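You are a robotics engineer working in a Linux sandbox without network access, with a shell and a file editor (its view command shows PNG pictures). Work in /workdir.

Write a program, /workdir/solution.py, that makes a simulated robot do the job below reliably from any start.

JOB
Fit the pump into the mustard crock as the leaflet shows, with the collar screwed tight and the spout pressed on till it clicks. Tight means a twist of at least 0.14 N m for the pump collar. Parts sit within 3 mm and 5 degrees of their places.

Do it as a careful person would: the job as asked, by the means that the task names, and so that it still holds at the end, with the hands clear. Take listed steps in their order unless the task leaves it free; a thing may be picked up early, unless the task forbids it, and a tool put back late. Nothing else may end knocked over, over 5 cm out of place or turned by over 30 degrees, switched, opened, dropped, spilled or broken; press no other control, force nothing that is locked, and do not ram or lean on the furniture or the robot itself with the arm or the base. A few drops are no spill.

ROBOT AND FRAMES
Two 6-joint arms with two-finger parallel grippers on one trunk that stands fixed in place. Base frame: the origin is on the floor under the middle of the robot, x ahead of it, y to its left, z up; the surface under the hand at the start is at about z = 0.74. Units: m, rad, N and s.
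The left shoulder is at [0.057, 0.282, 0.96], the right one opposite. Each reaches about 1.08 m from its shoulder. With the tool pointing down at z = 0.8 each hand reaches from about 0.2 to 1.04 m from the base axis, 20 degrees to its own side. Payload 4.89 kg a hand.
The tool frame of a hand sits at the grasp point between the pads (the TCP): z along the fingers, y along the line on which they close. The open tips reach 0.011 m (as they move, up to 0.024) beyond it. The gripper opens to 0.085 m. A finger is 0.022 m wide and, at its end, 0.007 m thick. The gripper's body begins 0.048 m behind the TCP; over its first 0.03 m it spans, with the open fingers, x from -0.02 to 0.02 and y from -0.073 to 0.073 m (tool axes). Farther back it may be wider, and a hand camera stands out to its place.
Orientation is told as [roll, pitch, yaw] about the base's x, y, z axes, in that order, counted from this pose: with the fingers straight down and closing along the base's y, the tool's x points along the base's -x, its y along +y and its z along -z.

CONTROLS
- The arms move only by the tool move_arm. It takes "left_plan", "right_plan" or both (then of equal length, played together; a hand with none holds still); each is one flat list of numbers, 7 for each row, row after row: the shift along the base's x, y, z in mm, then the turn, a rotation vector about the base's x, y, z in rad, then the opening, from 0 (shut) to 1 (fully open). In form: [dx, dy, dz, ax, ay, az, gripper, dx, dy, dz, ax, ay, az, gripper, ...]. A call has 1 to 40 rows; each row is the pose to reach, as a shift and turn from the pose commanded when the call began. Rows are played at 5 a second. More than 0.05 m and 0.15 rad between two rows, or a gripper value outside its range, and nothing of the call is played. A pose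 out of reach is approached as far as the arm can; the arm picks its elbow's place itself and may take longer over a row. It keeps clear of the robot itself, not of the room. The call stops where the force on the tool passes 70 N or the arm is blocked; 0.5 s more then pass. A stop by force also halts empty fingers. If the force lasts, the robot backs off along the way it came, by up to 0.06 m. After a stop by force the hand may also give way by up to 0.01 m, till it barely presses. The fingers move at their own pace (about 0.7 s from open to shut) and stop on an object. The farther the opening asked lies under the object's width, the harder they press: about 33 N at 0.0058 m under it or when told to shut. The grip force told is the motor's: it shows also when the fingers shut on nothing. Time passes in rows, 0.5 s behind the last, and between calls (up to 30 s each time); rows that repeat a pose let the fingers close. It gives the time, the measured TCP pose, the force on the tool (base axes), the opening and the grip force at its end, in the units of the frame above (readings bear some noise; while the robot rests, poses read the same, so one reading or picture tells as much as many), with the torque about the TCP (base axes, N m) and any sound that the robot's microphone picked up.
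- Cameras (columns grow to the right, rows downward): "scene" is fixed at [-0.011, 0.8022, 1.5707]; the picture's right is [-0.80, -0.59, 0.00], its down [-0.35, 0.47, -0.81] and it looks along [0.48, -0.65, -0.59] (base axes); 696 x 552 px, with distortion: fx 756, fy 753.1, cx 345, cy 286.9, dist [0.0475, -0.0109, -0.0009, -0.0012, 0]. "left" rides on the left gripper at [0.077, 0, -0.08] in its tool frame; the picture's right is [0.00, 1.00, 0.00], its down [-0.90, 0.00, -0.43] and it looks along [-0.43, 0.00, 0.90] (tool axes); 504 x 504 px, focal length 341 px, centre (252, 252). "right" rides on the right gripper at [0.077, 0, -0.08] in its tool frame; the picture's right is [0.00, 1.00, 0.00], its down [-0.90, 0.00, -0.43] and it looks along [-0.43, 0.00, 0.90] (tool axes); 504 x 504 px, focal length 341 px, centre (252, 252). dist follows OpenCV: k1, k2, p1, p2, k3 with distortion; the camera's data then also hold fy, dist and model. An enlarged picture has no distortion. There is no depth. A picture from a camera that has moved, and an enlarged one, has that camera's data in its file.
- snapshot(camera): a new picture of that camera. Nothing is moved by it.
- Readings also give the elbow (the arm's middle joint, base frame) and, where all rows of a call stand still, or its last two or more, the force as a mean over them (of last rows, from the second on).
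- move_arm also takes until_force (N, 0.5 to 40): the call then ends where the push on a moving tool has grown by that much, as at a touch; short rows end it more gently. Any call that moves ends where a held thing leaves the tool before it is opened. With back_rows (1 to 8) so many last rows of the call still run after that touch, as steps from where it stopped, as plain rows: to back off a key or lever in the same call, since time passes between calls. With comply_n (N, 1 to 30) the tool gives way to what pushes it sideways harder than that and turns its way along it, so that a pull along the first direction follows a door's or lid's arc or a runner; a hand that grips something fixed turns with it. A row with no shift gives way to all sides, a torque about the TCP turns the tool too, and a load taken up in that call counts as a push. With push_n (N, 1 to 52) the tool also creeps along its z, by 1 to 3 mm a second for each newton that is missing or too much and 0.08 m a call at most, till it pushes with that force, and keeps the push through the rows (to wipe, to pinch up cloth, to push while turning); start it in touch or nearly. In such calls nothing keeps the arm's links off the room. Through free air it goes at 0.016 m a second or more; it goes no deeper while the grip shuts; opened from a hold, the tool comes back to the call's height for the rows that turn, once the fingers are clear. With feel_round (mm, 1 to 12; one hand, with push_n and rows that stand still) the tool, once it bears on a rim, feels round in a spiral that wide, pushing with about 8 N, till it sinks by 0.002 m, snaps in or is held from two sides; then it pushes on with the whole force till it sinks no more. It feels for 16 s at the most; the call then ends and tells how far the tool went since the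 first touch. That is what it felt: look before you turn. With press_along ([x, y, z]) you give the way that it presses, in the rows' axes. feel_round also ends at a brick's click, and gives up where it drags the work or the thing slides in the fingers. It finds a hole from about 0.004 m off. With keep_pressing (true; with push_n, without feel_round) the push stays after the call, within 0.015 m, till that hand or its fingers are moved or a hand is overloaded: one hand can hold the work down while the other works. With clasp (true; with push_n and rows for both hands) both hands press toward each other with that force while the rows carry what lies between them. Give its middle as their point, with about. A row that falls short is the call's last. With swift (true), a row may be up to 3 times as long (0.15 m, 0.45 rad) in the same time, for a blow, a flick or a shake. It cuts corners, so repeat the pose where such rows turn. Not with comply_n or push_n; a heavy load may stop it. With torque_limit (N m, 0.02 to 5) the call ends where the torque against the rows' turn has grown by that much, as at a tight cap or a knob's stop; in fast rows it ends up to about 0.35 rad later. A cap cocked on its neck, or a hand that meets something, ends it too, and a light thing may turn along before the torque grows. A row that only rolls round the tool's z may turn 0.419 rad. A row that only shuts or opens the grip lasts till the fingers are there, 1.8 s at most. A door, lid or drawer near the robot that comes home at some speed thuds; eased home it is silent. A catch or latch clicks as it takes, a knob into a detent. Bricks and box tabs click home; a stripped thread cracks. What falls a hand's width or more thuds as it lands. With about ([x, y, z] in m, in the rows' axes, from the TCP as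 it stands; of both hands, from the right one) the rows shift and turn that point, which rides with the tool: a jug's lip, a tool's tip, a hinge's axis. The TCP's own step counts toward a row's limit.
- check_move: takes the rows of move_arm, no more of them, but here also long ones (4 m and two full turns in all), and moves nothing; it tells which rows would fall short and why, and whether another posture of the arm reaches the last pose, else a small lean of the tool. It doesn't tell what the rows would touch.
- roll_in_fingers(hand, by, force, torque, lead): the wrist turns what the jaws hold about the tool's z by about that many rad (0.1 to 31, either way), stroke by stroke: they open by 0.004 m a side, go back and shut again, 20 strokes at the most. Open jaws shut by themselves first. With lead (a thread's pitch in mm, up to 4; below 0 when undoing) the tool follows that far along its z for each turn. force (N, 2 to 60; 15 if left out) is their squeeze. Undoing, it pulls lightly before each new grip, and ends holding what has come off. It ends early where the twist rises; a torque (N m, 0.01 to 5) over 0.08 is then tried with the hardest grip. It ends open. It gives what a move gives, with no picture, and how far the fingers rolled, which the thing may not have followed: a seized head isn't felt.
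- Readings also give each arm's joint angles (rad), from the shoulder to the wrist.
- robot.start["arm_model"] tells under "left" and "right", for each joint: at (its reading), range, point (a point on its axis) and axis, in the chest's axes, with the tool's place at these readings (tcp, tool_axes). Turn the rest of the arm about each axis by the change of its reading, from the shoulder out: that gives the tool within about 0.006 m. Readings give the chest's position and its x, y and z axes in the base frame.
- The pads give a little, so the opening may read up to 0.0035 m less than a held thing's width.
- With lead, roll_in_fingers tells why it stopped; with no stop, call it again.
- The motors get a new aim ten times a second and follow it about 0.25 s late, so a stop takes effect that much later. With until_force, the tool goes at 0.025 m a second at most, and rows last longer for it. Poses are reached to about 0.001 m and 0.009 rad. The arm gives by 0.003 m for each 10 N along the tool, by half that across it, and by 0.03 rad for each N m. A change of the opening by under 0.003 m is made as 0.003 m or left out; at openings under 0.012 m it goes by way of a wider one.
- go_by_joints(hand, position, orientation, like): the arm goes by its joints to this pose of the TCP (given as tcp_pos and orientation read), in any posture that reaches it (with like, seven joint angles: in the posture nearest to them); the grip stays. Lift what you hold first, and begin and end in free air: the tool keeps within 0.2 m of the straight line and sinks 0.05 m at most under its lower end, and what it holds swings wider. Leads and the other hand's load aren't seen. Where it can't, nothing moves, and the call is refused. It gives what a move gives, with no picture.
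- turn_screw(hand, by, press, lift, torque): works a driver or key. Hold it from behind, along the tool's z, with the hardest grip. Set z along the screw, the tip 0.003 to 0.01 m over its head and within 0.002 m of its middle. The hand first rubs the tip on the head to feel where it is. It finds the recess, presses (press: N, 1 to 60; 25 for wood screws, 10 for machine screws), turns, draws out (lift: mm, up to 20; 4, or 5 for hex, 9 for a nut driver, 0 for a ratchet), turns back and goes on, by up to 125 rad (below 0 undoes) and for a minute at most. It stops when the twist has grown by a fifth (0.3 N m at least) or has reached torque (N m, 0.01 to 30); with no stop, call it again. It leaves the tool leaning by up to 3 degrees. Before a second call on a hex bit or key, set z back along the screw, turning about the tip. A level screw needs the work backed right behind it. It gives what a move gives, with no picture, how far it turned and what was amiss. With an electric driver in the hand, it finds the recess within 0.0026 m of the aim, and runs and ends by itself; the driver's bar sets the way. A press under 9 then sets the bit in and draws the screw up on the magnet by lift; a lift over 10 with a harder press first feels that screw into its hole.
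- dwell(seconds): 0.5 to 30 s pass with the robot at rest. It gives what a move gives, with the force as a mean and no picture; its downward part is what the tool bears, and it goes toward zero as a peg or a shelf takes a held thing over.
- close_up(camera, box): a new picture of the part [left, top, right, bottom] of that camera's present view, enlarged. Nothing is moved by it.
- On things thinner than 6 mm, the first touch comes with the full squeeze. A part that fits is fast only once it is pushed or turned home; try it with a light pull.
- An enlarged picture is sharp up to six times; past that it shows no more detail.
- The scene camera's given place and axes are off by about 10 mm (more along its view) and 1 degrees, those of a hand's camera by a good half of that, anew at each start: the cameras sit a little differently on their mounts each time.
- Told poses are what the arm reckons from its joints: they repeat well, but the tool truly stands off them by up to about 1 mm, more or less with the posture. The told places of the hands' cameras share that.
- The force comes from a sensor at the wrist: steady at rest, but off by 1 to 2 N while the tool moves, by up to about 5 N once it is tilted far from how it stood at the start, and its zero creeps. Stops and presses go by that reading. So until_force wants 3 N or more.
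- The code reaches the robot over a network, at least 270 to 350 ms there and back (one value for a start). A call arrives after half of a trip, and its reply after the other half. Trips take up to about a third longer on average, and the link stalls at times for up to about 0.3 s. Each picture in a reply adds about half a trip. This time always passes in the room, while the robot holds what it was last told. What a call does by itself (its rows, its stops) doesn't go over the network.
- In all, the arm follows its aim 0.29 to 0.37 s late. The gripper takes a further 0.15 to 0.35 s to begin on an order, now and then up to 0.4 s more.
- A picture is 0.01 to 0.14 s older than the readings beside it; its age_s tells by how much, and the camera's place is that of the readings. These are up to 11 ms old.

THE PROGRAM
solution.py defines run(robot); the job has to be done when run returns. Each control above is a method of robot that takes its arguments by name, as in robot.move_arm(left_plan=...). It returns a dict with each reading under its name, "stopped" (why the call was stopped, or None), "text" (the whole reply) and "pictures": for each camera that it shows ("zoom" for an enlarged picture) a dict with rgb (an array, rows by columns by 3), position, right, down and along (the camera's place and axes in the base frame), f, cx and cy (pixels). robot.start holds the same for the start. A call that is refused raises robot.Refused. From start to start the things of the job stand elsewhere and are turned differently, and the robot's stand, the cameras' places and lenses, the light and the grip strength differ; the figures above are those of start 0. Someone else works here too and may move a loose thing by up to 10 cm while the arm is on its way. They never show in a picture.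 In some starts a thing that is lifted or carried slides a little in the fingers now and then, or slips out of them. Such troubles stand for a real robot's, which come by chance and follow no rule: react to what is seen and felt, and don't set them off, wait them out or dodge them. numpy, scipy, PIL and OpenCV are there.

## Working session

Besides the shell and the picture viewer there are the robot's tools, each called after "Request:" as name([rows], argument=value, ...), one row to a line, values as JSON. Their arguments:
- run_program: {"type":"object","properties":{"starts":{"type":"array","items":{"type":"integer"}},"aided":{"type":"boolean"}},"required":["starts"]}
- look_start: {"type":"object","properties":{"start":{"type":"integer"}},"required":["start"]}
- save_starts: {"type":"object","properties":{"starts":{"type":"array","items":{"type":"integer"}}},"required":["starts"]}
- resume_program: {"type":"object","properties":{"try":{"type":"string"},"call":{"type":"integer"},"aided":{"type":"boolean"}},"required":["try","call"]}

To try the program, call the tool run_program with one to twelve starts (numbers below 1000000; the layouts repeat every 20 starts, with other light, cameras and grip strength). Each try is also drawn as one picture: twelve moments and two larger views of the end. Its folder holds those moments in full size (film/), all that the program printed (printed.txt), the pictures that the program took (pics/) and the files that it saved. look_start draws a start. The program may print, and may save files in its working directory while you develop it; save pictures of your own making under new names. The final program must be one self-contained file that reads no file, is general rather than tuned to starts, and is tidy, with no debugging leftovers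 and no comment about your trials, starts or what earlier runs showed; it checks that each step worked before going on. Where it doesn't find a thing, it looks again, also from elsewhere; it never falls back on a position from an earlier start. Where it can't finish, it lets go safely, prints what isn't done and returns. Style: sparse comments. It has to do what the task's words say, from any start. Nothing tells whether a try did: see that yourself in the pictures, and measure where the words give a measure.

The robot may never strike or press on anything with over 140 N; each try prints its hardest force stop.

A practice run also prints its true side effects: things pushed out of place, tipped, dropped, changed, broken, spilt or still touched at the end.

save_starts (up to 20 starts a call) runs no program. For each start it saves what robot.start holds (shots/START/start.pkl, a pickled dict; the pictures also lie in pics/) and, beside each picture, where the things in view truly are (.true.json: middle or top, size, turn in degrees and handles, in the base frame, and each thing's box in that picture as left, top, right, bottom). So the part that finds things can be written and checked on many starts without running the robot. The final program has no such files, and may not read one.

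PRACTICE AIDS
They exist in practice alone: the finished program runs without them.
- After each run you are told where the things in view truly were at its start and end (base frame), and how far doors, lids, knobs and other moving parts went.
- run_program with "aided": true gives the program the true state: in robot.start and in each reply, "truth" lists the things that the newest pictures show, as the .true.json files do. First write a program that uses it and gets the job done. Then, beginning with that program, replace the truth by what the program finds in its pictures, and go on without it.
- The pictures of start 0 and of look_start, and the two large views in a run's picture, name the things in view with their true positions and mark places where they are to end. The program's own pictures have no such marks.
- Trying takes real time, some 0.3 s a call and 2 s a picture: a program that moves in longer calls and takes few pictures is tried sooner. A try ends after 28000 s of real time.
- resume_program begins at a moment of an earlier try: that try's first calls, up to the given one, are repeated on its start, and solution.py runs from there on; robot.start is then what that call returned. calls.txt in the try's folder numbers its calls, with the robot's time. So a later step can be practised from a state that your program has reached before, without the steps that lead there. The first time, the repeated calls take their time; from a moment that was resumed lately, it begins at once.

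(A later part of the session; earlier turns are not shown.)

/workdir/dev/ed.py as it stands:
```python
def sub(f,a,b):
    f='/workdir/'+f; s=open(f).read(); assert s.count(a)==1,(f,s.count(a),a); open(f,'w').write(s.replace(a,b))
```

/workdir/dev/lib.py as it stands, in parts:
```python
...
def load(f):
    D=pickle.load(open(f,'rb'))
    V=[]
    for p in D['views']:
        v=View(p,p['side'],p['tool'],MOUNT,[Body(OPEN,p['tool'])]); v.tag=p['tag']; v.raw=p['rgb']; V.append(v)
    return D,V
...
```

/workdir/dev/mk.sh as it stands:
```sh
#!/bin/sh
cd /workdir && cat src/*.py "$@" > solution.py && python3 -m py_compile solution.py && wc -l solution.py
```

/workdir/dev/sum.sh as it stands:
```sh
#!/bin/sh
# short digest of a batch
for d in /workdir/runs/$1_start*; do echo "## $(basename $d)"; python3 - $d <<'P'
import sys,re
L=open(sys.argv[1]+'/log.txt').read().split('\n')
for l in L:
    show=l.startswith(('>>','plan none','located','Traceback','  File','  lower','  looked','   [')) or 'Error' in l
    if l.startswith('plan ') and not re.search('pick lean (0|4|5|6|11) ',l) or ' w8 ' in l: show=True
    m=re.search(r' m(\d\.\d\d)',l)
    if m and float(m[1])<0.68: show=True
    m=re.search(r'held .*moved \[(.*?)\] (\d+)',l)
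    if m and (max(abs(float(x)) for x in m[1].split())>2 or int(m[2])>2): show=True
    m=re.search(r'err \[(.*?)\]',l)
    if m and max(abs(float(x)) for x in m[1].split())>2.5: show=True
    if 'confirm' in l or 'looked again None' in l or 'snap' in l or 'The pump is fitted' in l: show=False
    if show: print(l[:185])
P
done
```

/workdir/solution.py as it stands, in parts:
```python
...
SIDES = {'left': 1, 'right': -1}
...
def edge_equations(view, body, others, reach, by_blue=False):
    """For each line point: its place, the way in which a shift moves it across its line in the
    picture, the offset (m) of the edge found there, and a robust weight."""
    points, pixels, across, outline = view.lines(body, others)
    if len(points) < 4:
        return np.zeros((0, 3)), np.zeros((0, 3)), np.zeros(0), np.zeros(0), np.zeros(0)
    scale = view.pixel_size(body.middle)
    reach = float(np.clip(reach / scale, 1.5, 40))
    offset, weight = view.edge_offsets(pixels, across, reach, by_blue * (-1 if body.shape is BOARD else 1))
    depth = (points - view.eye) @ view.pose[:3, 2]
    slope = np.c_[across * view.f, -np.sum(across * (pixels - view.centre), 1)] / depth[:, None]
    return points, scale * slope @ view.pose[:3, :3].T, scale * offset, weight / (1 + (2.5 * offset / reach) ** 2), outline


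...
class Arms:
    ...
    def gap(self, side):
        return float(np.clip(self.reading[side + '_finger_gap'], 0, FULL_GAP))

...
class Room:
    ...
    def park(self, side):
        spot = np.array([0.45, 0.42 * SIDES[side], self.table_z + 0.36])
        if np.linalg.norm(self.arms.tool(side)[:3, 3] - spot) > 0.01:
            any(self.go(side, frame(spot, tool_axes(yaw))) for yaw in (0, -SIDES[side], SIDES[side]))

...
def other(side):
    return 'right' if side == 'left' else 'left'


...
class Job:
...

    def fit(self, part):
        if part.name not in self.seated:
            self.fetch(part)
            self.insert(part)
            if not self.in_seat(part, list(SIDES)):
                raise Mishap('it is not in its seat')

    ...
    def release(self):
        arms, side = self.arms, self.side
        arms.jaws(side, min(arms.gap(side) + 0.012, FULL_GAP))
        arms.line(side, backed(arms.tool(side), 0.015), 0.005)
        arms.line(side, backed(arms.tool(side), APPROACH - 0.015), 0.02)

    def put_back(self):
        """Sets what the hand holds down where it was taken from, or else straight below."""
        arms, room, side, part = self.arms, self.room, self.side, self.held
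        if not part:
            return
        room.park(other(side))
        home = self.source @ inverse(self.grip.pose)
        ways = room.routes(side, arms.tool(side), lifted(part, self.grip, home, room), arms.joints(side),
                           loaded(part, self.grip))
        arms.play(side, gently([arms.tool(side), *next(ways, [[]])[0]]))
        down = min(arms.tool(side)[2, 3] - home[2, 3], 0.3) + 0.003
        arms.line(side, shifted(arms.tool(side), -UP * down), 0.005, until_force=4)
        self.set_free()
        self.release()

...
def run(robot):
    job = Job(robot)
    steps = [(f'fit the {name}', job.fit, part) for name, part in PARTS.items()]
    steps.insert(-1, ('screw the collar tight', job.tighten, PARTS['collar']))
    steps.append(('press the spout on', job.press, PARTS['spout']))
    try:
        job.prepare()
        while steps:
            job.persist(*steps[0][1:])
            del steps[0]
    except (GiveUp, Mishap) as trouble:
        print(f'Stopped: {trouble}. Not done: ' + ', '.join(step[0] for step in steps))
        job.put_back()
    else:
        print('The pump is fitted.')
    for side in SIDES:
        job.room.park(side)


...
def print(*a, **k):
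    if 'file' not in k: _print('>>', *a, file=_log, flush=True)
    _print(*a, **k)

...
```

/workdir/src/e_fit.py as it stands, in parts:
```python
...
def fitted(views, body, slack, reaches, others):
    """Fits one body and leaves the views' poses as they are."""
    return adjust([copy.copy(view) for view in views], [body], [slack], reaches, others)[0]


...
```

Request:
run_program(starts=[411,431,406,407,408,410,412,413,414,415,416,418], aided=true)

```text
start 411: the program ran to its end; ended at 563 s after 262 calls; force stops 0; side effects: none; picture: runs/028_start411/film.png
truly, at the start (base frame, m): pump barrel middle [0.646, 0.193, 0.805], turned -130.0 degrees; valve ball middle [0.532, 0.075, 0.767], turned -90.0 degrees; pump plunger middle [0.513, 0.153, 0.798], turned -96.0 degrees; pump collar middle [0.684, -0.267, 0.769], turned 84.0 degrees; pump spout middle [0.43, -0.001, 0.752], turned -96.0 degrees; mustard crock middle [0.592, -0.065, 0.809], turned -90.0 degrees; mustard pump leaflet middle [0.863, -0.072, 0.873], turned -88.0 degrees; blue prep board middle [0.592, -0.065, 0.771], turned -90.0 degrees
truly, at the end (base frame, m): pump barrel middle [0.592, -0.065, 0.828], turned -132.0 degrees; valve ball middle [0.592, -0.065, 0.81], turned -90.0 degrees; pump plunger middle [0.591, -0.065, 0.873], turned -98.0 degrees; pump collar middle [0.592, -0.066, 0.872], turned 93.0 degrees; pump spout middle [0.568, -0.065, 0.92], turned -90.0 degrees
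The pump is fitted.

start 431: the program ran to its end; ended at 536 s after 261 calls; force stops 0; side effects: none; picture: runs/028_start431/film.png
truly, at the start (base frame, m): pump barrel middle [0.646, 0.193, 0.805], turned -131.0 degrees; valve ball middle [0.532, 0.075, 0.767], turned -90.0 degrees; pump plunger middle [0.513, 0.153, 0.798], turned -96.0 degrees; pump collar middle [0.684, -0.267, 0.769], turned 84.0 degrees; pump spout middle [0.43, -0.001, 0.752], turned -96.0 degrees; mustard crock middle [0.592, -0.065, 0.809], turned -90.0 degrees; blue prep board middle [0.592, -0.065, 0.771], turned -90.0 degrees; mustard pump leaflet middle [0.863, -0.073, 0.873], turned -88.0 degrees
truly, at the end (base frame, m): pump barrel middle [0.593, -0.066, 0.828], turned -128.0 degrees; valve ball middle [0.593, -0.066, 0.81], turned -99.0 degrees; pump plunger middle [0.592, -0.066, 0.873], turned -97.0 degrees; pump collar middle [0.592, -0.066, 0.872], turned 93.0 degrees; pump spout middle [0.569, -0.066, 0.92], turned -91.0 degrees
The pump is fitted.

start 406: the program ran to its end; ended at 544 s after 260 calls; force stops 0; side effects: none; picture: runs/028_start406/film.png
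truly, at the start (base frame, m): pump barrel middle [0.588, 0.365, 0.793], turned -71.0 degrees; valve ball middle [0.532, 0.225, 0.767], turned -90.0 degrees; pump plunger middle [0.518, 0.307, 0.798], turned 73.0 degrees; pump collar middle [0.623, -0.097, 0.769], turned -159.0 degrees; pump spout middle [0.532, -0.117, 0.767], turned 160.0 degrees; mustard crock middle [0.592, 0.085, 0.809], turned -90.0 degrees; blue prep board middle [0.592, 0.085, 0.771], turned -90.0 degrees
truly, at the end (base frame, m): pump barrel middle [0.591, 0.085, 0.828], turned -64.0 degrees; valve ball middle [0.591, 0.085, 0.81], turned -128.0 degrees; pump plunger middle [0.591, 0.086, 0.873], turned 73.0 degrees; pump collar middle [0.592, 0.085, 0.872], turned -161.0 degrees; pump spout middle [0.568, 0.086, 0.92], turned -90.0 degrees
The pump is fitted.

start 407: the program ran to its end; ended at 539 s after 260 calls; force stops 0; side effects: none; picture: runs/028_start407/film.png
truly, at the start (base frame, m): pump barrel middle [0.682, 0.208, 0.805], turned -180.0 degrees; valve ball middle [0.532, 0.125, 0.767], turned -90.0 degrees; pump plunger middle [0.407, 0.046, 0.749], turned 70.0 degrees; pump collar middle [0.628, -0.174, 0.769], turned 175.0 degrees; pump spout middle [0.495, -0.222, 0.767], turned -119.0 degrees; mustard crock middle [0.592, -0.015, 0.809], turned -90.0 degrees; mustard pump leaflet middle [0.858, -0.024, 0.873], turned -89.0 degrees; blue prep board middle [0.592, -0.015, 0.771], turned -90.0 degrees
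truly, at the end (base frame, m): pump barrel middle [0.591, -0.015, 0.828], turned 179.0 degrees; valve ball middle [0.591, -0.015, 0.81], turned -63.0 degrees; pump plunger middle [0.591, -0.016, 0.873], turned -132.0 degrees; pump collar middle [0.592, -0.015, 0.872], turned -175.0 degrees; pump spout middle [0.568, -0.015, 0.92], turned -90.0 degrees
The pump is fitted.

start 408: the program ran to its end; ended at 547 s after 261 calls; force stops 0; side effects: none; picture: runs/028_start408/film.png
truly, at the start (base frame, m): pump barrel middle [0.739, 0.124, 0.805], turned 95.0 degrees; valve ball middle [0.582, 0.075, 0.767], turned -90.0 degrees; pump plunger middle [0.629, 0.067, 0.798], turned 86.0 degrees; pump collar middle [0.748, -0.203, 0.769], turned -85.0 degrees; pump spout middle [0.597, -0.195, 0.767], turned 53.0 degrees; mustard crock middle [0.642, -0.065, 0.809], turned -90.0 degrees; blue prep board middle [0.642, -0.065, 0.771], turned -90.0 degrees
truly, at the end (base frame, m): pump barrel middle [0.642, -0.065, 0.828], turned 91.0 degrees; valve ball middle [0.642, -0.065, 0.81], turned -98.0 degrees; pump plunger middle [0.642, -0.065, 0.873], turned 86.0 degrees; pump collar middle [0.643, -0.065, 0.872], turned -76.0 degrees; pump spout middle [0.619, -0.065, 0.92], turned -90.0 degrees
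The pump is fitted.

start 410: the program ran to its end; ended at 540 s after 260 calls; force stops 0; side effects: none; picture: runs/028_start410/film.png
truly, at the start (base frame, m): pump barrel middle [0.67, 0.278, 0.805], turned -176.0 degrees; valve ball middle [0.582, 0.175, 0.767], turned -90.0 degrees; pump plunger middle [0.53, 0.209, 0.798], turned -1.0 degrees; pump collar middle [0.738, -0.16, 0.769], turned -13.0 degrees; pump spout middle [0.586, -0.154, 0.767], turned -151.0 degrees; mustard crock middle [0.642, 0.035, 0.809], turned -90.0 degrees; mustard pump leaflet middle [0.897, 0.082, 0.873], turned -91.0 degrees; blue prep board middle [0.642, 0.035, 0.771], turned -90.0 degrees
truly, at the end (base frame, m): pump barrel middle [0.642, 0.035, 0.828], turned 180.0 degrees; valve ball middle [0.642, 0.035, 0.81], turned -91.0 degrees; pump plunger middle [0.642, 0.035, 0.873], turned -1.0 degrees; pump collar middle [0.642, 0.035, 0.872], turned 13.0 degrees; pump spout middle [0.619, 0.035, 0.92], turned -90.0 degrees
The pump is fitted.

start 412: the program ran to its end; ended at 735 s after 373 calls; force stops 0; side effects: none; picture: runs/028_start412/film.png
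truly, at the start (base frame, m): pump barrel middle [0.609, 0.268, 0.793], turned 118.0 degrees; valve ball middle [0.532, 0.125, 0.767], turned -90.0 degrees; pump plunger middle [0.486, 0.154, 0.798], turned -95.0 degrees; pump collar middle [0.633, -0.218, 0.769], turned 104.0 degrees; pump spout middle [0.476, -0.168, 0.767], turned -94.0 degrees; mustard crock middle [0.592, -0.015, 0.809], turned -90.0 degrees; blue prep board middle [0.592, -0.015, 0.771], turned -90.0 degrees; mustard pump leaflet middle [0.854, -0.054, 0.873], turned -96.0 degrees
truly, at the end (base frame, m): pump plunger middle [0.592, -0.015, 0.873], turned -96.0 degrees; pump collar middle [0.592, -0.015, 0.872], turned 111.0 degrees; pump spout middle [0.569, -0.015, 0.92], turned -90.0 degrees
barrel: it slipped out of the fingers
spout: it is not where it was
The pump is fitted.

start 413: the program ran to its end; ended at 549 s after 259 calls; force stops 0; side effects: none; picture: runs/028_start413/film.png
truly, at the start (base frame, m): pump barrel middle [0.617, 0.177, 0.805], turned -46.0 degrees; valve ball middle [0.532, 0.125, 0.767], turned -90.0 degrees; pump plunger middle [0.542, 0.251, 0.798], turned 167.0 degrees; pump collar middle [0.624, -0.184, 0.769], turned -22.0 degrees; pump spout middle [0.492, -0.175, 0.767], turned -146.0 degrees; mustard crock middle [0.592, -0.015, 0.809], turned -90.0 degrees; mustard pump leaflet middle [0.849, 0.107, 0.873], turned -85.0 degrees; blue prep board middle [0.592, -0.015, 0.771], turned -90.0 degrees
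truly, at the end (base frame, m): pump barrel middle [0.592, -0.016, 0.828], turned -46.0 degrees; valve ball middle [0.592, -0.016, 0.81], turned 24.0 degrees; pump plunger middle [0.592, -0.016, 0.873], turned 167.0 degrees; pump collar middle [0.593, -0.015, 0.872], turned -22.0 degrees; pump spout middle [0.569, -0.016, 0.92], turned -90.0 degrees
The pump is fitted.

start 414: the program ran to its end; ended at 548 s after 263 calls; force stops 0; side effects: none; picture: runs/028_start414/film.png
truly, at the start (base frame, m): pump barrel middle [0.684, 0.22, 0.793], turned -37.0 degrees; valve ball middle [0.582, 0.075, 0.767], turned -90.0 degrees; pump plunger middle [0.526, -0.157, 0.798], turned 31.0 degrees; pump collar middle [0.689, -0.313, 0.769], turned 180.0 degrees; pump spout middle [0.589, -0.301, 0.767], turned 102.0 degrees; mustard crock middle [0.642, -0.065, 0.809], turned -90.0 degrees; blue prep board middle [0.642, -0.065, 0.771], turned -90.0 degrees
truly, at the end (base frame, m): pump barrel middle [0.642, -0.066, 0.828], turned -36.0 degrees; valve ball middle [0.642, -0.066, 0.81], turned 19.0 degrees; pump plunger middle [0.642, -0.066, 0.873], turned 31.0 degrees; pump collar middle [0.642, -0.065, 0.872], turned -173.0 degrees; pump spout middle [0.618, -0.066, 0.92], turned -90.0 degrees
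The pump is fitted.

start 415: the program ran to its end; ended at 636 s after 307 calls; force stops 0; side effects: none; picture: runs/028_start415/film.png
truly, at the start (base frame, m): pump barrel middle [0.75, 0.176, 0.805], turned 93.0 degrees; valve ball middle [0.582, 0.175, 0.767], turned -90.0 degrees; pump plunger middle [0.587, 0.26, 0.798], turned -172.0 degrees; pump collar middle [0.71, -0.14, 0.769], turned -54.0 degrees; pump spout middle [0.605, -0.247, 0.767], turned 12.0 degrees; mustard crock middle [0.642, 0.035, 0.809], turned -90.0 degrees; blue prep board middle [0.642, 0.035, 0.771], turned -90.0 degrees
truly, at the end (base frame, m): pump barrel middle [0.642, 0.034, 0.828], turned 90.0 degrees; pump plunger middle [0.641, 0.034, 0.873], turned -173.0 degrees; pump collar middle [0.642, 0.035, 0.872], turned -49.0 degrees; pump spout middle [0.618, 0.034, 0.92], turned -90.0 degrees
collar: it is not where it was
The pump is fitted.

start 416: the program ran to its end; ended at 540 s after 260 calls; force stops 0; side effects: none; picture: runs/028_start416/film.png
truly, at the start (base frame, m): pump barrel middle [0.698, 0.132, 0.805], turned -53.0 degrees; valve ball middle [0.532, 0.125, 0.767], turned -90.0 degrees; pump plunger middle [0.413, -0.009, 0.749], turned -99.0 degrees; pump collar middle [0.686, -0.136, 0.769], turned 74.0 degrees; pump spout middle [0.458, -0.259, 0.756], turned 1.0 degrees; mustard crock middle [0.592, -0.015, 0.809], turned -90.0 degrees; blue prep board middle [0.592, -0.015, 0.771], turned -90.0 degrees
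truly, at the end (base frame, m): pump barrel middle [0.592, -0.015, 0.828], turned -61.0 degrees; valve ball middle [0.592, -0.015, 0.81], turned -35.0 degrees; pump plunger middle [0.592, -0.015, 0.873], turned 26.0 degrees; pump collar middle [0.592, -0.015, 0.872], turned 82.0 degrees; pump spout middle [0.568, -0.015, 0.92], turned -90.0 degrees
The pump is fitted.

start 418: the program ran to its end; ended at 546 s after 259 calls; force stops 0; side effects: none; picture: runs/028_start418/film.png
truly, at the start (base frame, m): pump barrel middle [0.707, 0.273, 0.805], turned -132.0 degrees; valve ball middle [0.582, 0.175, 0.767], turned -90.0 degrees; pump plunger middle [0.618, 0.169, 0.798], turned -102.0 degrees; pump collar middle [0.653, -0.223, 0.769], turned -123.0 degrees; pump spout middle [0.557, -0.204, 0.767], turned 177.0 degrees; mustard crock middle [0.642, 0.035, 0.809], turned -90.0 degrees; blue prep board middle [0.642, 0.035, 0.771], turned -90.0 degrees
truly, at the end (base frame, m): pump barrel middle [0.642, 0.035, 0.828], turned -131.0 degrees; valve ball middle [0.642, 0.035, 0.81], turned -98.0 degrees; pump plunger middle [0.642, 0.035, 0.873], turned -102.0 degrees; pump collar middle [0.642, 0.035, 0.872], turned -115.0 degrees; pump spout middle [0.618, 0.035, 0.92], turned -90.0 degrees
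The pump is fitted.
```

```bash
cd /workdir; dev/sum.sh 028 | cut -c1-200; grep -H "  ball o\|^end" runs/028_start41[25]/log.txt runs/027_start40[34]/log.txt | cut -c1-420;  grep -h " ball " runs/028_start*/log.txt | grep "glance\|measure" | awk '{for(i=1;i<=NF;i++) if($i ~ /^m0/) printf "%s ", $i} END {print ""}'; grep -h "  ball o" runs/02[78]*/log.txt | awk '{printf "%s ", $4}'
```

```text
## 028_start406
## 028_start407
## 028_start408
plan spout right w36 open 56 pick lean 25 x [-0.4  0.8  0.4] z [-0.2  0.4 -0.9] place lean 25 0.4s
## 028_start410
## 028_start411
  measure o10 held ball 2 m0.66 moved [ 0.2 -0.2  0.3] 0 off [ 0.7 -0.7 45.4] err [-0.4 -0.1  1.5] tilt 0.3/0 | guide [-1.   0.6  1.5]  e0.60
## 028_start412
   [109] stop left stopped in row 7 (left hand): the held thing left the tool; the comman None [608.8 268.  910.2] [-0.3, 0.7, -0.5] -0.01
>> barrel: it slipped out of the fingers
  measure o2 seat barrel 2 m0.24 moved [-2.5 -2.3 -6. ] 1 off [-1.9 -2.  -6. ] err [ -19.2 -287.5   29.3] tilt 1.4/0 | guide [-0.6 -0.5  0. ]  e0.74
located barrel None err [ 0.3 -0.2  0.1] tilt 0.0/0 [608.3 271.  793.1]
  measure o6 held barrel 2 m0.80 moved [-0.6 -0.6 -3.1] 0 off [ 0.2 -0.7 42.2] err [-0.9 -0.3  0.3] tilt 0.4/0 | guide [-0.7 -0.6  0. ]  e0.85
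  measure o14 held ball 2 m0.86 moved [ 1.7 -0.3  2.6] 0 off [ 2.   0.3 47. ] err [ 0.  -0.9  0.7] tilt 0.2/7 | guide [-0.9 -1.1  0.1]  e0.69
  glance o39 spout m0.03 e0.02 err [-44.4  78.1  -0.4] tilt 0.0/0 yaw -9.1
>> spout: it is not where it was
  measure o40 seat spout 2 m0.10 moved [2.  3.  7.3] 83 off [2.2 3.7 7.3] err [ 65.1 256.2 162.6] tilt 4.0/0 yaw -87.6 | guide [-0.4 -1.   0.2]  e0.88
located spout None err [-0.8 -0.8 -0.4] tilt 0.0/0 yaw -0.4 [ 524.8 -247.   766.6]
  measure o44 held spout 2 m0.86 moved [ 0.1 -2.7  1.7] 5 off [-0.1 -2.9 47.1] err [-0.6 -0.3  0.2] tilt 4.8/5 yaw 0.0 | guide [ 0.1 -1.   0.2]  e0.92
## 028_start413
## 028_start414
   [190] stop left None thud [630.  -65.1 910.5] [0.3, 0.0, 0.8] 0.02
  measure o27 held collar 2 m0.90 moved [0.3 0.3 4. ] 0 off [ 0.5  0.6 48.8] err [-0.2  0.3 -0.1] tilt 0.3/0 | guide [-0.9  0.7  0.6]  e0.83
## 028_start415
  glance o23 collar m0.03 e0.03 err [54.3 25.2  1. ] tilt 0.0/0
>> collar: it is not where it was
  measure o24 seat collar 2 m0.18 moved [-1.2 -1.8 -1.6] 2 off [-1.3 -0.7 -1.6] err [-21.7 205.1 110.6] tilt 1.5/0 | guide [ 0.3 -0.8  1. ]  e0.84
located collar None err [-0.8 -0.   0.9] tilt 0.0/0 [ 661.2 -171.   769.9]
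## 028_start416
plan spout right w36 open 56 pick lean 23 x [-0.5 -0.9 -0.1] z [ 0.4 -0.1 -0.9] place lean 25 0.3s
## 028_start418
   [187] stop left None thud [631.2  34.3 909.7] [-0.7, 1.0, 0.8] -0.02
## 028_start431
runs/028_start412/log.txt:  ball o18 True 0.86 [0.592, -0.015, 0.81]
runs/028_start412/log.txt:end [('barrel', [0.592, -0.015, 0.828], 120.0, 0), ('ball', [0.592, -0.015, 0.81], -139.0, 57), ('plunger', [0.592, -0.015, 0.873], -96.0, 0), ('collar', [0.592, -0.015, 0.872], 111.0, 0), ('spout', [0.569, -0.015, 0.92], -90.0, 0), ('crock', [0.592, -0.015, 0.809], -90.0, 0)]
runs/028_start415/log.txt:  ball o14 True 0.86 [0.641, 0.035, 0.81]
runs/028_start415/log.txt:end [('barrel', [0.642, 0.034, 0.828], 90.0, 0), ('ball', [0.642, 0.034, 0.81], -143.0, 75), ('plunger', [0.641, 0.034, 0.873], -173.0, 0), ('collar', [0.642, 0.035, 0.872], -49.0, 0), ('spout', [0.618, 0.034, 0.92], -90.0, 0), ('crock', [0.642, 0.035, 0.809], -90.0, 0)]
runs/027_start403/log.txt:  ball o14 True 0.86 [0.592, -0.115, 0.81]
runs/027_start403/log.txt:end [('barrel', [0.592, -0.116, 0.828], 40.0, 0), ('ball', [0.592, -0.116, 0.81], -95.0, 38), ('plunger', [0.592, -0.116, 0.873], -132.0, 0), ('collar', [0.592, -0.115, 0.872], 64.0, 0), ('spout', [0.569, -0.116, 0.92], -90.0, 0), ('crock', [0.592, -0.115, 0.809], -91.0, 0)]
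runs/027_start404/log.txt:  ball o22 True 0.86 [0.643, 0.035, 0.81]
runs/027_start404/log.txt:end [('barrel', [0.642, 0.035, 0.828], -90.0, 0), ('ball', [0.642, 0.035, 0.81], -99.0, 44), ('plunger', [0.642, 0.035, 0.873], 56.0, 0), ('collar', [0.642, 0.035, 0.872], -169.0, 0), ('spout', [0.619, 0.035, 0.92], -90.0, 0), ('crock', [0.642, 0.035, 0.809], -90.0, 0)]
m0.74 m0.72 m0.76 m0.79 m0.70 m0.72 m0.74 m0.70 m0.69 m0.75 m0.73 m0.76 m0.71 m0.72 m0.75 m0.75 m0.72 m0.70 m0.66 m0.69 m0.72 m0.88 m0.86 m0.90 m0.71 m0.74 m0.78 m0.76 m0.73 m0.78 m0.80 m0.81 m0.73 m0.70 m0.80 m0.77 m0.76 m0.72 m0.79 m0.78 m0.71 m0.74 m0.80 m0.83 m0.73 m0.71 m0.71 m0.76 
0.87 0.86 0.86 0.86 0.86 0.87 0.86 0.33 0.37 0.34 0.37 0.86 0.87 0.87 0.86 0.86 0.86 0.86 0.86 0.86 0.86 0.86 0.86 0.86 0.86 0.86 0.86 0.86 
```

```bash
cd /workdir; cat > /tmp/e1.py <<'E'
exec(open('/workdir/dev/ed.py').read())
sub('src/q_job.py',"""        if not part:
            return
        room.park(other(side))
""","""        if not part:
            if not arms.openings[side] and arms.gap(side) > 0.02:
                self.release()
            return
        room.park(other(side))
""")
sub('src/q_job.py',"""        print(f'Stopped: {trouble}. Not done: ' + ', '.join(step[0] for step in steps))
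        job.put_back()
    else:
        print('The pump is fitted.')
    for side in SIDES:
        job.room.park(side)
""","""        print(f'Stopped: {trouble}. Not done: ' + ', '.join(step[0] for step in steps))
    else:
        print('The pump is fitted.')
    job.finish()
""")
sub('src/q_job.py',"""    def fit(self, part):""","""    def finish(self):
        try:
            self.put_back()
            for side in SIDES:
                self.room.park(side)
        except Mishap as trouble:
            print(f'The hands are not clear: {trouble}')

    def fit(self, part):""")
sub('src/e_fit.py',"""    return points, scale * slope @ view.pose[:3, :3].T, scale * offset, weight / (1 + (2.5 * offset / reach) ** 2), outline
""","""    weight = weight / (1 + (2.5 * offset / reach) ** 2)
    return points, scale * slope @ view.pose[:3, :3].T, scale * offset, weight, outline
""")
sub('src/e_fit.py',"""picture, the offset (m) of the edge found there, and a robust weight.""","""picture, the offset (m) of the edge found there, a robust weight, and whether it is outline.""")
E
python3 /tmp/e1.py; dev/mk.sh; python3 -m pyflakes solution.py 2>&1 | head; awk 'length>120{print FILENAME": "FNR": "length}' src/*.py; python3 - <<'E'
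import ast,re
s=open('/workdir/solution.py').read(); t=ast.parse(s)
names=set()
for n in ast.walk(t):
    if isinstance(n,(ast.FunctionDef,ast.ClassDef)): names.add(n.name)
    if isinstance(n,ast.Assign):
        for x in n.targets:
            for y in ast.walk(x):
                if isinstance(y,ast.Name): names.add(y.id)
                if isinstance(y,ast.Attribute): names.add(y.attr)
    if isinstance(n,ast.arg): names.add(n.arg)
print([n for n in sorted(names) if len(re.findall(r'\b'+n+r'\b',s))<2])
for f in ast.walk(t):
    if isinstance(f,ast.FunctionDef):
        st={y.id for y in ast.walk(f) if isinstance(y,ast.Name) and isinstance(y.ctx,ast.Store)}|{a.arg for a in f.args.args}
        ld={y.id for y in ast.walk(f) if isinstance(y,ast.Name) and isinstance(y.ctx,ast.Load)}
        if st-ld-{'_','self'}: print(f.name,st-ld-{'_','self'})
E
grep -n "#" solution.py | grep -v -- "-----"
```

```text
1703 solution.py
python3.13: No module named pyflakes
src/d_view.py: 148: 123
[]
312:# The board's origin is the middle of its top, with x toward the leaflet behind it.
321:# Each part's origin is the middle of its foot; the spout's nozzle points along its x.
455:# Brightness and two colour differences; colour counts more, as shadows and wood grain have little.
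527:                # An outline may look a little swollen all round; that says nothing about its distance.
624:            # Only its top looks like steel; the rest mirrors what it lies on.
1465:        # Till the jaws have proved it, this may be a false sighting.
1659:            # The jaws open between strokes, so each stroke's twist counts from nothing.Traceback (most recent call last):
  File "/tmp/e1.py", line 31, in <module>
    sub('src/e_fit.py',"""    return points, scale * slope @ view.pose[:3, :3].T, scale * offset, weight / (1 + (2.5 * offset / reach) ** 2), outline
    ~~~^^^^^^^^^^^^^^^^^^^^^^^^^^^^^^^^^^^^^^^^^^^^^^^^^^^^^^^^^^^^^^^^^^^^^^^^^^^^^^^^^^^^^^^^^^^^^^^^^^^^^^^^^^^^^^^^^^^^^^^^^^^^^^^^^^^^^^^^^^^^^^
    ""","""    weight = weight / (1 + (2.5 * offset / reach) ** 2)
    ^^^^^^^^^^^^^^^^^^^^^^^^^^^^^^^^^^^^^^^^^^^^^^^^^^^^^^^^^^^^^^
        return points, scale * slope @ view.pose[:3, :3].T, scale * offset, weight, outline
        ^^^^^^^^^^^^^^^^^^^^^^^^^^^^^^^^^^^^^^^^^^^^^^^^^^^^^^^^^^^^^^^^^^^^^^^^^^^^^^^^^^^
    """)
    ^^^^
  File "<string>", line 2, in sub
AssertionError: ('/workdir/src/e_fit.py', 0, '    return points, scale * slope @ view.pose[:3, :3].T, scale * offset, weight / (1 + (2.5 * offset / reach) ** 2), outline\n')
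```

```bash
cd /workdir; cat > /tmp/e1.py <<'E'
exec(open('/workdir/dev/ed.py').read())
sub('src/d_view.py',"""    return points, scale * slope @ view.pose[:3, :3].T, scale * offset, weight / (1 + (2.5 * offset / reach) ** 2), outline
""","""    weight = weight / (1 + (2.5 * offset / reach) ** 2)
    return points, scale * slope @ view.pose[:3, :3].T, scale * offset, weight, outline
""")
sub('src/d_view.py',"""picture, the offset (m) of the edge found there, and a robust weight.""","""picture, the offset (m) of the edge found there, a robust weight, and whether it is outline.""")
E
python3 /tmp/e1.py; dev/mk.sh; awk 'length>120{print FILENAME": "FNR": "length}' src/*.py; cp solution.py dev/good3.py; tail -45 solution.py; grep -n "def finish" -A8 solution.py
```

```text
1704 solution.py
            # The jaws open between strokes, so each stroke's twist counts from nothing.
            arms.jaws(side, grip.width + 0.012)
            self.roll(-done, 0.25)
            arms.jaws(side, 0)
        pose = self.leave_seated(part, grip)
        if not tight or pose[2, 3] > seat_of(part, self.room)[2] - THREAD_TRAVEL + 2.5 * MM:
            raise Mishap('it is not tight yet')

    def press(self, part):
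        """Turns the spout's nozzle to the front and presses the spout on till it clicks."""
        self.fit(part)
        arms, side, pose = self.arms, self.side, self.things['spout'].pose
        for force in (27, 27, 33, 39, 39):
            off = wrapped(self.front - heading(pose[:3, 0]))
            if 'snap' in arms.sounds and abs(off) < 2 * DEG:
                return
            step = np.clip(off, -1.7, 1.7)
            halfway = frame(axes=yawed(heading(pose[:3, 0]) + step / 2))
            grip = min((grip for grip in part.grips if lean_of(inverse(grip.pose)) < DEG and not grip.contact[0]),
                       key=lambda grip: angle_between(halfway @ inverse(grip.pose), frame(axes=FINGERS_DOWN))
                       + 3 * abs(grip.pose[1, 0]))
            self.things['spout'] = Body(SPOUT, frame(pose[:3, 3], yawed(heading(pose[:3, 0]))))
            self.take_seated(part, grip)
            self.roll(step, 0.1)
            if step == off and 'snap' not in arms.sounds:
                arms.line(side, shifted(arms.tool(side), -UP * 0.018), 0.001, until_force=force)
            pose = self.leave_seated(part, grip)
        raise GiveUp('the spout did not click on facing the front')


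def run(robot):
    job = Job(robot)
    steps = [(f'fit the {name}', job.fit, part) for name, part in PARTS.items()]
    steps.insert(-1, ('screw the collar tight', job.tighten, PARTS['collar']))
    steps.append(('press the spout on', job.press, PARTS['spout']))
    try:
        job.prepare()
        while steps:
            job.persist(*steps[0][1:])
            del steps[0]
    except (GiveUp, Mishap) as trouble:
        print(f'Stopped: {trouble}. Not done: ' + ', '.join(step[0] for step in steps))
    else:
        print('The pump is fitted.')
    job.finish()
1313:    def finish(self):
1314-        try:
1315-            self.put_back()
1316-            for side in SIDES:
1317-                self.room.park(side)
1318-        except Mishap as trouble:
1319-            print(f'The hands are not clear: {trouble}')
1320-
1321-    def fit(self, part):
```

Request:
run_program(starts=[1000,1001,1002,1003,1004,1005,1006,1007,1008,1009,1010,1011])

```text
start 1000: the program ran to its end; ended at 542 s after 260 calls; force stops 0; side effects: none; picture: runs/029_start1000/film.png
truly, at the start (base frame, m): pump barrel middle [0.657, 0.18, 0.805], turned 132.0 degrees; valve ball middle [0.532, 0.125, 0.767], turned -90.0 degrees; pump plunger middle [0.526, 0.229, 0.798], turned -143.0 degrees; pump collar middle [0.638, -0.191, 0.769], turned 14.0 degrees; pump spout middle [0.509, -0.211, 0.767], turned 101.0 degrees; mustard crock middle [0.592, -0.015, 0.809], turned -90.0 degrees; blue prep board middle [0.592, -0.015, 0.771], turned -90.0 degrees; mustard pump leaflet middle [0.853, 0.009, 0.873], turned -89.0 degrees
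truly, at the end (base frame, m): pump barrel middle [0.592, -0.015, 0.828], turned 132.0 degrees; valve ball middle [0.592, -0.015, 0.81], turned -92.0 degrees; pump plunger middle [0.592, -0.015, 0.873], turned -143.0 degrees; pump collar middle [0.592, -0.015, 0.872], turned 23.0 degrees; pump spout middle [0.569, -0.015, 0.92], turned -90.0 degrees
The pump is fitted.

start 1001: the program ran to its end; ended at 537 s after 261 calls; force stops 0; side effects: none; picture: runs/029_start1001/film.png
truly, at the start (base frame, m): pump barrel middle [0.625, 0.212, 0.805], turned -106.0 degrees; valve ball middle [0.532, 0.125, 0.767], turned -90.0 degrees; pump plunger middle [0.407, 0.148, 0.749], turned 70.0 degrees; pump collar middle [0.667, -0.145, 0.769], turned 16.0 degrees; pump spout middle [0.571, -0.198, 0.767], turned -7.0 degrees; mustard crock middle [0.592, -0.015, 0.809], turned -90.0 degrees; blue prep board middle [0.592, -0.015, 0.771], turned -90.0 degrees
truly, at the end (base frame, m): pump barrel middle [0.592, -0.016, 0.828], turned -107.0 degrees; valve ball middle [0.592, -0.016, 0.81], turned 129.0 degrees; pump plunger middle [0.592, -0.016, 0.873], turned -132.0 degrees; pump collar middle [0.592, -0.015, 0.872], turned 25.0 degrees; pump spout middle [0.569, -0.016, 0.92], turned -90.0 degrees
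The pump is fitted.

start 1002: the program ran to its end; ended at 562 s after 263 calls; force stops 0; side effects: none; picture: runs/029_start1002/film.png
truly, at the start (base frame, m): pump barrel middle [0.623, 0.262, 0.793], turned 62.0 degrees; valve ball middle [0.532, 0.125, 0.767], turned -90.0 degrees; pump plunger middle [0.483, 0.165, 0.798], turned -34.0 degrees; pump collar middle [0.643, -0.266, 0.769], turned -114.0 degrees; pump spout middle [0.539, -0.207, 0.767], turned 163.0 degrees; mustard crock middle [0.592, -0.015, 0.809], turned -90.0 degrees; blue prep board middle [0.592, -0.015, 0.771], turned -90.0 degrees; mustard pump leaflet middle [0.84, 0.032, 0.873], turned -86.0 degrees
truly, at the end (base frame, m): pump barrel middle [0.591, -0.016, 0.828], turned 60.0 degrees; valve ball middle [0.591, -0.016, 0.81], turned -98.0 degrees; pump plunger middle [0.591, -0.016, 0.873], turned -34.0 degrees; pump collar middle [0.592, -0.015, 0.872], turned -109.0 degrees; pump spout middle [0.568, -0.016, 0.92], turned -90.0 degrees
The pump is fitted.

start 1003: the program ran to its end; ended at 512 s after 260 calls; force stops 0; side effects: none; picture: runs/029_start1003/film.png
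truly, at the start (base frame, m): pump barrel middle [0.691, 0.03, 0.805], turned 41.0 degrees; valve ball middle [0.532, 0.025, 0.767], turned -90.0 degrees; pump plunger middle [0.539, 0.138, 0.798], turned -131.0 degrees; pump collar middle [0.631, -0.326, 0.769], turned 65.0 degrees; pump spout middle [0.485, -0.263, 0.767], turned -113.0 degrees; mustard crock middle [0.592, -0.115, 0.809], turned -90.0 degrees; blue prep board middle [0.592, -0.115, 0.771], turned -90.0 degrees; mustard pump leaflet middle [0.833, -0.061, 0.873], turned -90.0 degrees
truly, at the end (base frame, m): pump barrel middle [0.592, -0.115, 0.828], turned 41.0 degrees; valve ball middle [0.592, -0.115, 0.81], turned -110.0 degrees; pump plunger middle [0.591, -0.115, 0.873], turned -131.0 degrees; pump collar middle [0.592, -0.115, 0.872], turned 65.0 degrees; pump spout middle [0.568, -0.115, 0.92], turned -90.0 degrees
The pump is fitted.

start 1004: the program ran to its end; ended at 518 s after 260 calls; force stops 0; side effects: none; picture: runs/029_start1004/film.png
truly, at the start (base frame, m): pump barrel middle [0.642, 0.207, 0.805], turned -90.0 degrees; valve ball middle [0.582, 0.175, 0.767], turned -90.0 degrees; pump plunger middle [0.536, 0.155, 0.798], turned 54.0 degrees; pump collar middle [0.702, -0.21, 0.769], turned -171.0 degrees; pump spout middle [0.522, -0.182, 0.767], turned -3.0 degrees; mustard crock middle [0.642, 0.035, 0.809], turned -90.0 degrees; blue prep board middle [0.642, 0.035, 0.771], turned -90.0 degrees
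truly, at the end (base frame, m): pump barrel middle [0.641, 0.034, 0.828], turned -90.0 degrees; valve ball middle [0.641, 0.034, 0.81], turned -77.0 degrees; pump plunger middle [0.642, 0.034, 0.873], turned 54.0 degrees; pump collar middle [0.642, 0.034, 0.872], turned -163.0 degrees; pump spout middle [0.618, 0.034, 0.92], turned -90.0 degrees
The pump is fitted.

start 1005: the program ran to its end; ended at 616 s after 309 calls; force stops 0; side effects: none; picture: runs/029_start1005/film.png
truly, at the start (base frame, m): pump barrel middle [0.646, 0.226, 0.793], turned 161.0 degrees; valve ball middle [0.582, 0.075, 0.767], turned -90.0 degrees; pump plunger middle [0.46, -0.087, 0.749], turned -93.0 degrees; pump collar middle [0.698, -0.194, 0.769], turned -109.0 degrees; pump spout middle [0.561, -0.2, 0.767], turned -179.0 degrees; mustard crock middle [0.642, -0.065, 0.809], turned -90.0 degrees; blue prep board middle [0.642, -0.065, 0.771], turned -90.0 degrees; mustard pump leaflet middle [0.893, -0.106, 0.873], turned -86.0 degrees
truly, at the end (base frame, m): pump barrel middle [0.642, -0.065, 0.828], turned 160.0 degrees; pump plunger middle [0.642, -0.064, 0.873], turned -138.0 degrees; pump collar middle [0.642, -0.065, 0.872], turned -145.0 degrees; pump spout middle [0.618, -0.064, 0.92], turned -90.0 degrees
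collar: it is not where it was
The pump is fitted.

start 1006: the program ran to its end; ended at 537 s after 260 calls; force stops 0; side effects: none; picture: runs/029_start1006/film.png
truly, at the start (base frame, m): pump barrel middle [0.588, 0.365, 0.793], turned -71.0 degrees; valve ball middle [0.532, 0.225, 0.767], turned -90.0 degrees; pump plunger middle [0.518, 0.307, 0.798], turned 73.0 degrees; pump collar middle [0.623, -0.097, 0.769], turned -159.0 degrees; pump spout middle [0.532, -0.117, 0.767], turned 160.0 degrees; mustard crock middle [0.592, 0.085, 0.809], turned -90.0 degrees; blue prep board middle [0.592, 0.085, 0.771], turned -90.0 degrees; mustard pump leaflet middle [0.849, 0.131, 0.873], turned -94.0 degrees
truly, at the end (base frame, m): pump barrel middle [0.592, 0.084, 0.828], turned -70.0 degrees; valve ball middle [0.592, 0.084, 0.81], turned 36.0 degrees; pump plunger middle [0.592, 0.084, 0.873], turned 74.0 degrees; pump collar middle [0.592, 0.085, 0.872], turned -151.0 degrees; pump spout middle [0.569, 0.084, 0.92], turned -91.0 degrees
The pump is fitted.

start 1007: the program ran to its end; ended at 645 s after 314 calls; force stops 0; side effects: none; picture: runs/029_start1007/film.png
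truly, at the start (base frame, m): pump barrel middle [0.682, 0.208, 0.805], turned -180.0 degrees; valve ball middle [0.532, 0.125, 0.767], turned -90.0 degrees; pump plunger middle [0.407, 0.046, 0.749], turned 70.0 degrees; pump collar middle [0.628, -0.174, 0.769], turned 175.0 degrees; pump spout middle [0.495, -0.221, 0.767], turned -119.0 degrees; mustard crock middle [0.592, -0.015, 0.809], turned -90.0 degrees; blue prep board middle [0.592, -0.015, 0.771], turned -90.0 degrees; mustard pump leaflet middle [0.858, -0.023, 0.873], turned -89.0 degrees
truly, at the end (base frame, m): pump plunger middle [0.593, -0.015, 0.873], turned -131.0 degrees; pump collar middle [0.592, -0.015, 0.872], turned 172.0 degrees; pump spout middle [0.569, -0.015, 0.92], turned -90.0 degrees
spout: it is not where it was
The pump is fitted.

start 1008: the program ran to its end; ended at 728 s after 365 calls; force stops 0; side effects: none; picture: runs/029_start1008/film.png
truly, at the start (base frame, m): pump barrel middle [0.739, 0.124, 0.805], turned 95.0 degrees; valve ball middle [0.582, 0.075, 0.767], turned -90.0 degrees; pump plunger middle [0.629, 0.067, 0.798], turned 86.0 degrees; pump collar middle [0.748, -0.203, 0.769], turned -85.0 degrees; pump spout middle [0.597, -0.195, 0.767], turned 53.0 degrees; mustard crock middle [0.642, -0.065, 0.809], turned -90.0 degrees; blue prep board middle [0.642, -0.065, 0.771], turned -90.0 degrees; mustard pump leaflet middle [0.9, -0.096, 0.873], turned -88.0 degrees
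truly, at the end (base frame, m): pump barrel middle [0.642, -0.065, 0.828], turned 90.0 degrees; pump plunger middle [0.642, -0.065, 0.873], turned 86.0 degrees; pump collar middle [0.642, -0.065, 0.872], turned -145.0 degrees; pump spout middle [0.618, -0.065, 0.92], turned -90.0 degrees
barrel: it slipped out of the fingers
collar: it is not where it was
The pump is fitted.

start 1009: the program ran to its end; ended at 729 s after 376 calls; force stops 0; side effects: none; picture: runs/029_start1009/film.png
truly, at the start (base frame, m): pump barrel middle [0.675, 0.277, 0.805], turned -81.0 degrees; valve ball middle [0.532, 0.175, 0.767], turned -90.0 degrees; pump plunger middle [0.478, -0.041, 0.798], turned -87.0 degrees; pump collar middle [0.688, -0.164, 0.769], turned 144.0 degrees; pump spout middle [0.445, -0.177, 0.752], turned -70.0 degrees; mustard crock middle [0.592, 0.035, 0.809], turned -90.0 degrees; blue prep board middle [0.592, 0.035, 0.771], turned -90.0 degrees; mustard pump leaflet middle [0.861, 0.019, 0.873], turned -90.0 degrees
truly, at the end (base frame, m): pump barrel middle [0.592, 0.035, 0.828], turned -90.0 degrees; valve ball middle [0.592, 0.035, 0.81], turned -60.0 degrees; pump plunger middle [0.592, 0.035, 0.873], turned -87.0 degrees; pump collar middle [0.592, 0.035, 0.872], turned 155.0 degrees; pump spout middle [0.569, 0.035, 0.92], turned -90.0 degrees
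barrel: it slipped out of the fingers
barrel: it slipped out of the fingers
The pump is fitted.

start 1010: the program ran to its end; ended at 533 s after 260 calls; force stops 0; side effects: none; picture: runs/029_start1010/film.png
truly, at the start (base frame, m): pump barrel middle [0.67, 0.278, 0.805], turned -176.0 degrees; valve ball middle [0.582, 0.175, 0.767], turned -90.0 degrees; pump plunger middle [0.53, 0.209, 0.798], turned -1.0 degrees; pump collar middle [0.738, -0.16, 0.769], turned -13.0 degrees; pump spout middle [0.586, -0.154, 0.767], turned -151.0 degrees; mustard crock middle [0.642, 0.035, 0.809], turned -90.0 degrees; blue prep board middle [0.642, 0.035, 0.771], turned -90.0 degrees
truly, at the end (base frame, m): pump barrel middle [0.641, 0.035, 0.828], turned -180.0 degrees; valve ball middle [0.641, 0.035, 0.81], turned 62.0 degrees; pump plunger middle [0.642, 0.035, 0.873], turned -3.0 degrees; pump collar middle [0.642, 0.035, 0.872], turned -6.0 degrees; pump spout middle [0.618, 0.035, 0.92], turned -90.0 degrees
The pump is fitted.

start 1011: the program ran to its end; ended at 619 s after 320 calls; force stops 0; side effects: none; picture: runs/029_start1011/film.png
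truly, at the start (base frame, m): pump barrel middle [0.646, 0.193, 0.805], turned -130.0 degrees; valve ball middle [0.532, 0.075, 0.767], turned -90.0 degrees; pump plunger middle [0.513, 0.153, 0.798], turned -96.0 degrees; pump collar middle [0.684, -0.267, 0.769], turned 84.0 degrees; pump spout middle [0.43, -0.001, 0.752], turned -96.0 degrees; mustard crock middle [0.592, -0.065, 0.809], turned -90.0 degrees; mustard pump leaflet middle [0.863, -0.072, 0.873], turned -88.0 degrees; blue prep board middle [0.592, -0.065, 0.771], turned -90.0 degrees
truly, at the end (base frame, m): pump barrel middle [0.593, -0.065, 0.828], turned -119.0 degrees; valve ball middle [0.593, -0.065, 0.81], turned 176.0 degrees; pump plunger middle [0.593, -0.065, 0.873], turned -100.0 degrees; pump collar middle [0.592, -0.065, 0.872], turned 85.0 degrees; pump spout middle [0.569, -0.065, 0.92], turned -90.0 degrees
barrel: it slipped out of the fingers
The pump is fitted.
```

View /workdir/runs/029_start1008/film.png

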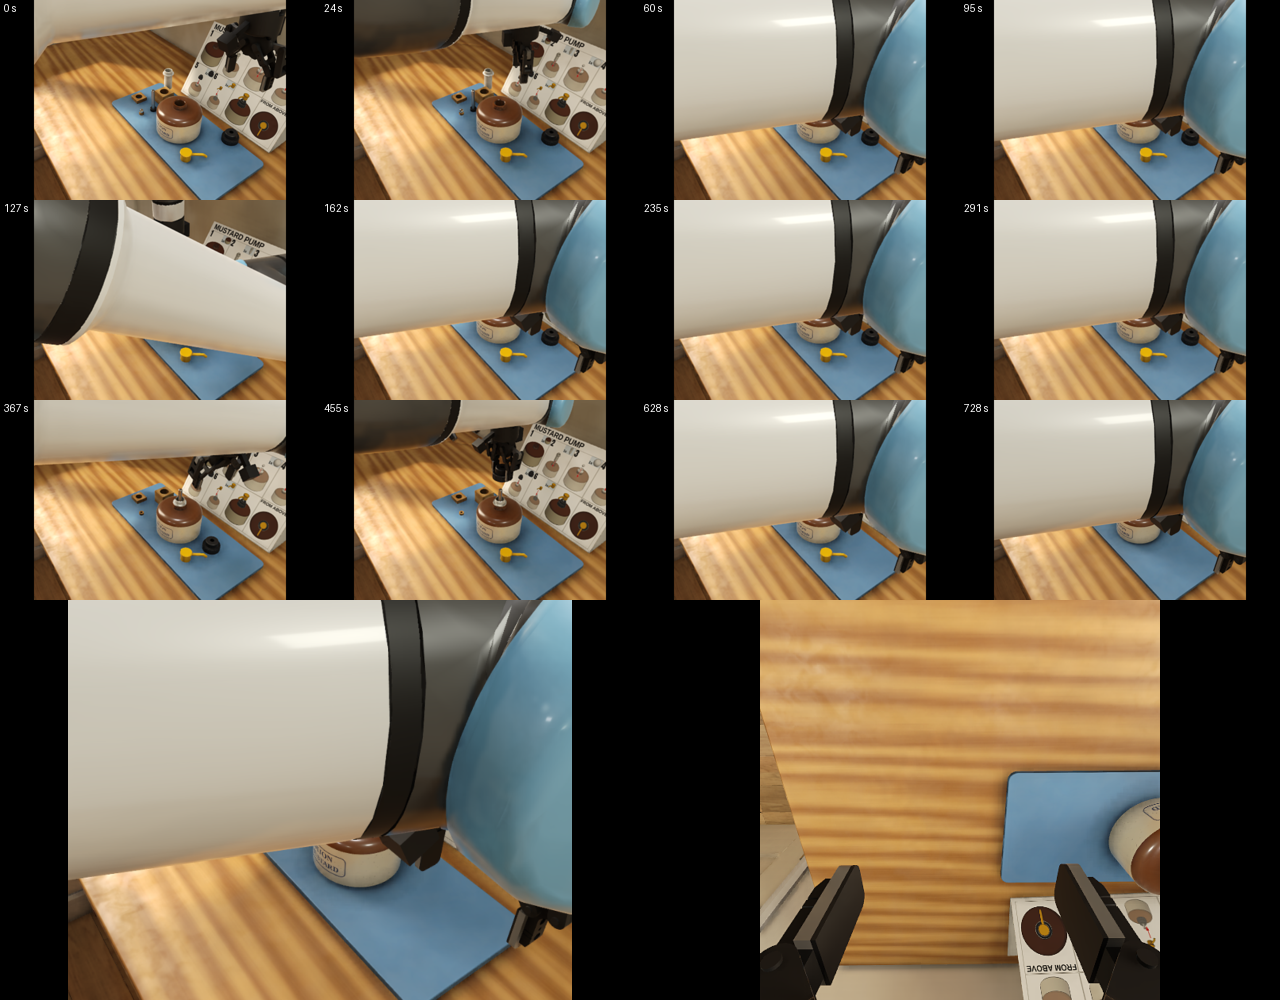

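```bash
cd /workdir; cat > /tmp/t.py <<'E'
import cv2,glob,json,numpy as np,sys
ims=[]
for d in sorted(glob.glob('/workdir/runs/%s_start*'%sys.argv[1])):
    c=[f for f in sorted(glob.glob(d+'/pics/*zoom.json')) if json.load(open(f))['along'][2]<-0.995 and json.load(open(f))['f']>1200 and json.load(open(f))['position'][2]>1.05]
    im=cv2.resize(cv2.imread(c[-1][:-4]+'png'),(250,250)); im=((im/255.)**0.6*255).astype(np.uint8); cv2.putText(im,d[-4:]+' n%d'%len(c),(5,22),0,0.7,(0,0,255),2); ims.append(im)
while len(ims)%6: ims.append(ims[0]*0)
cv2.imwrite('/tmp/a.png',np.vstack([np.hstack(ims[i:i+6]) for i in range(0,len(ims),6)]))
E
cp /tmp/t.py dev/balls.py; python3 dev/balls.py 029
```

```text
(no output)
```

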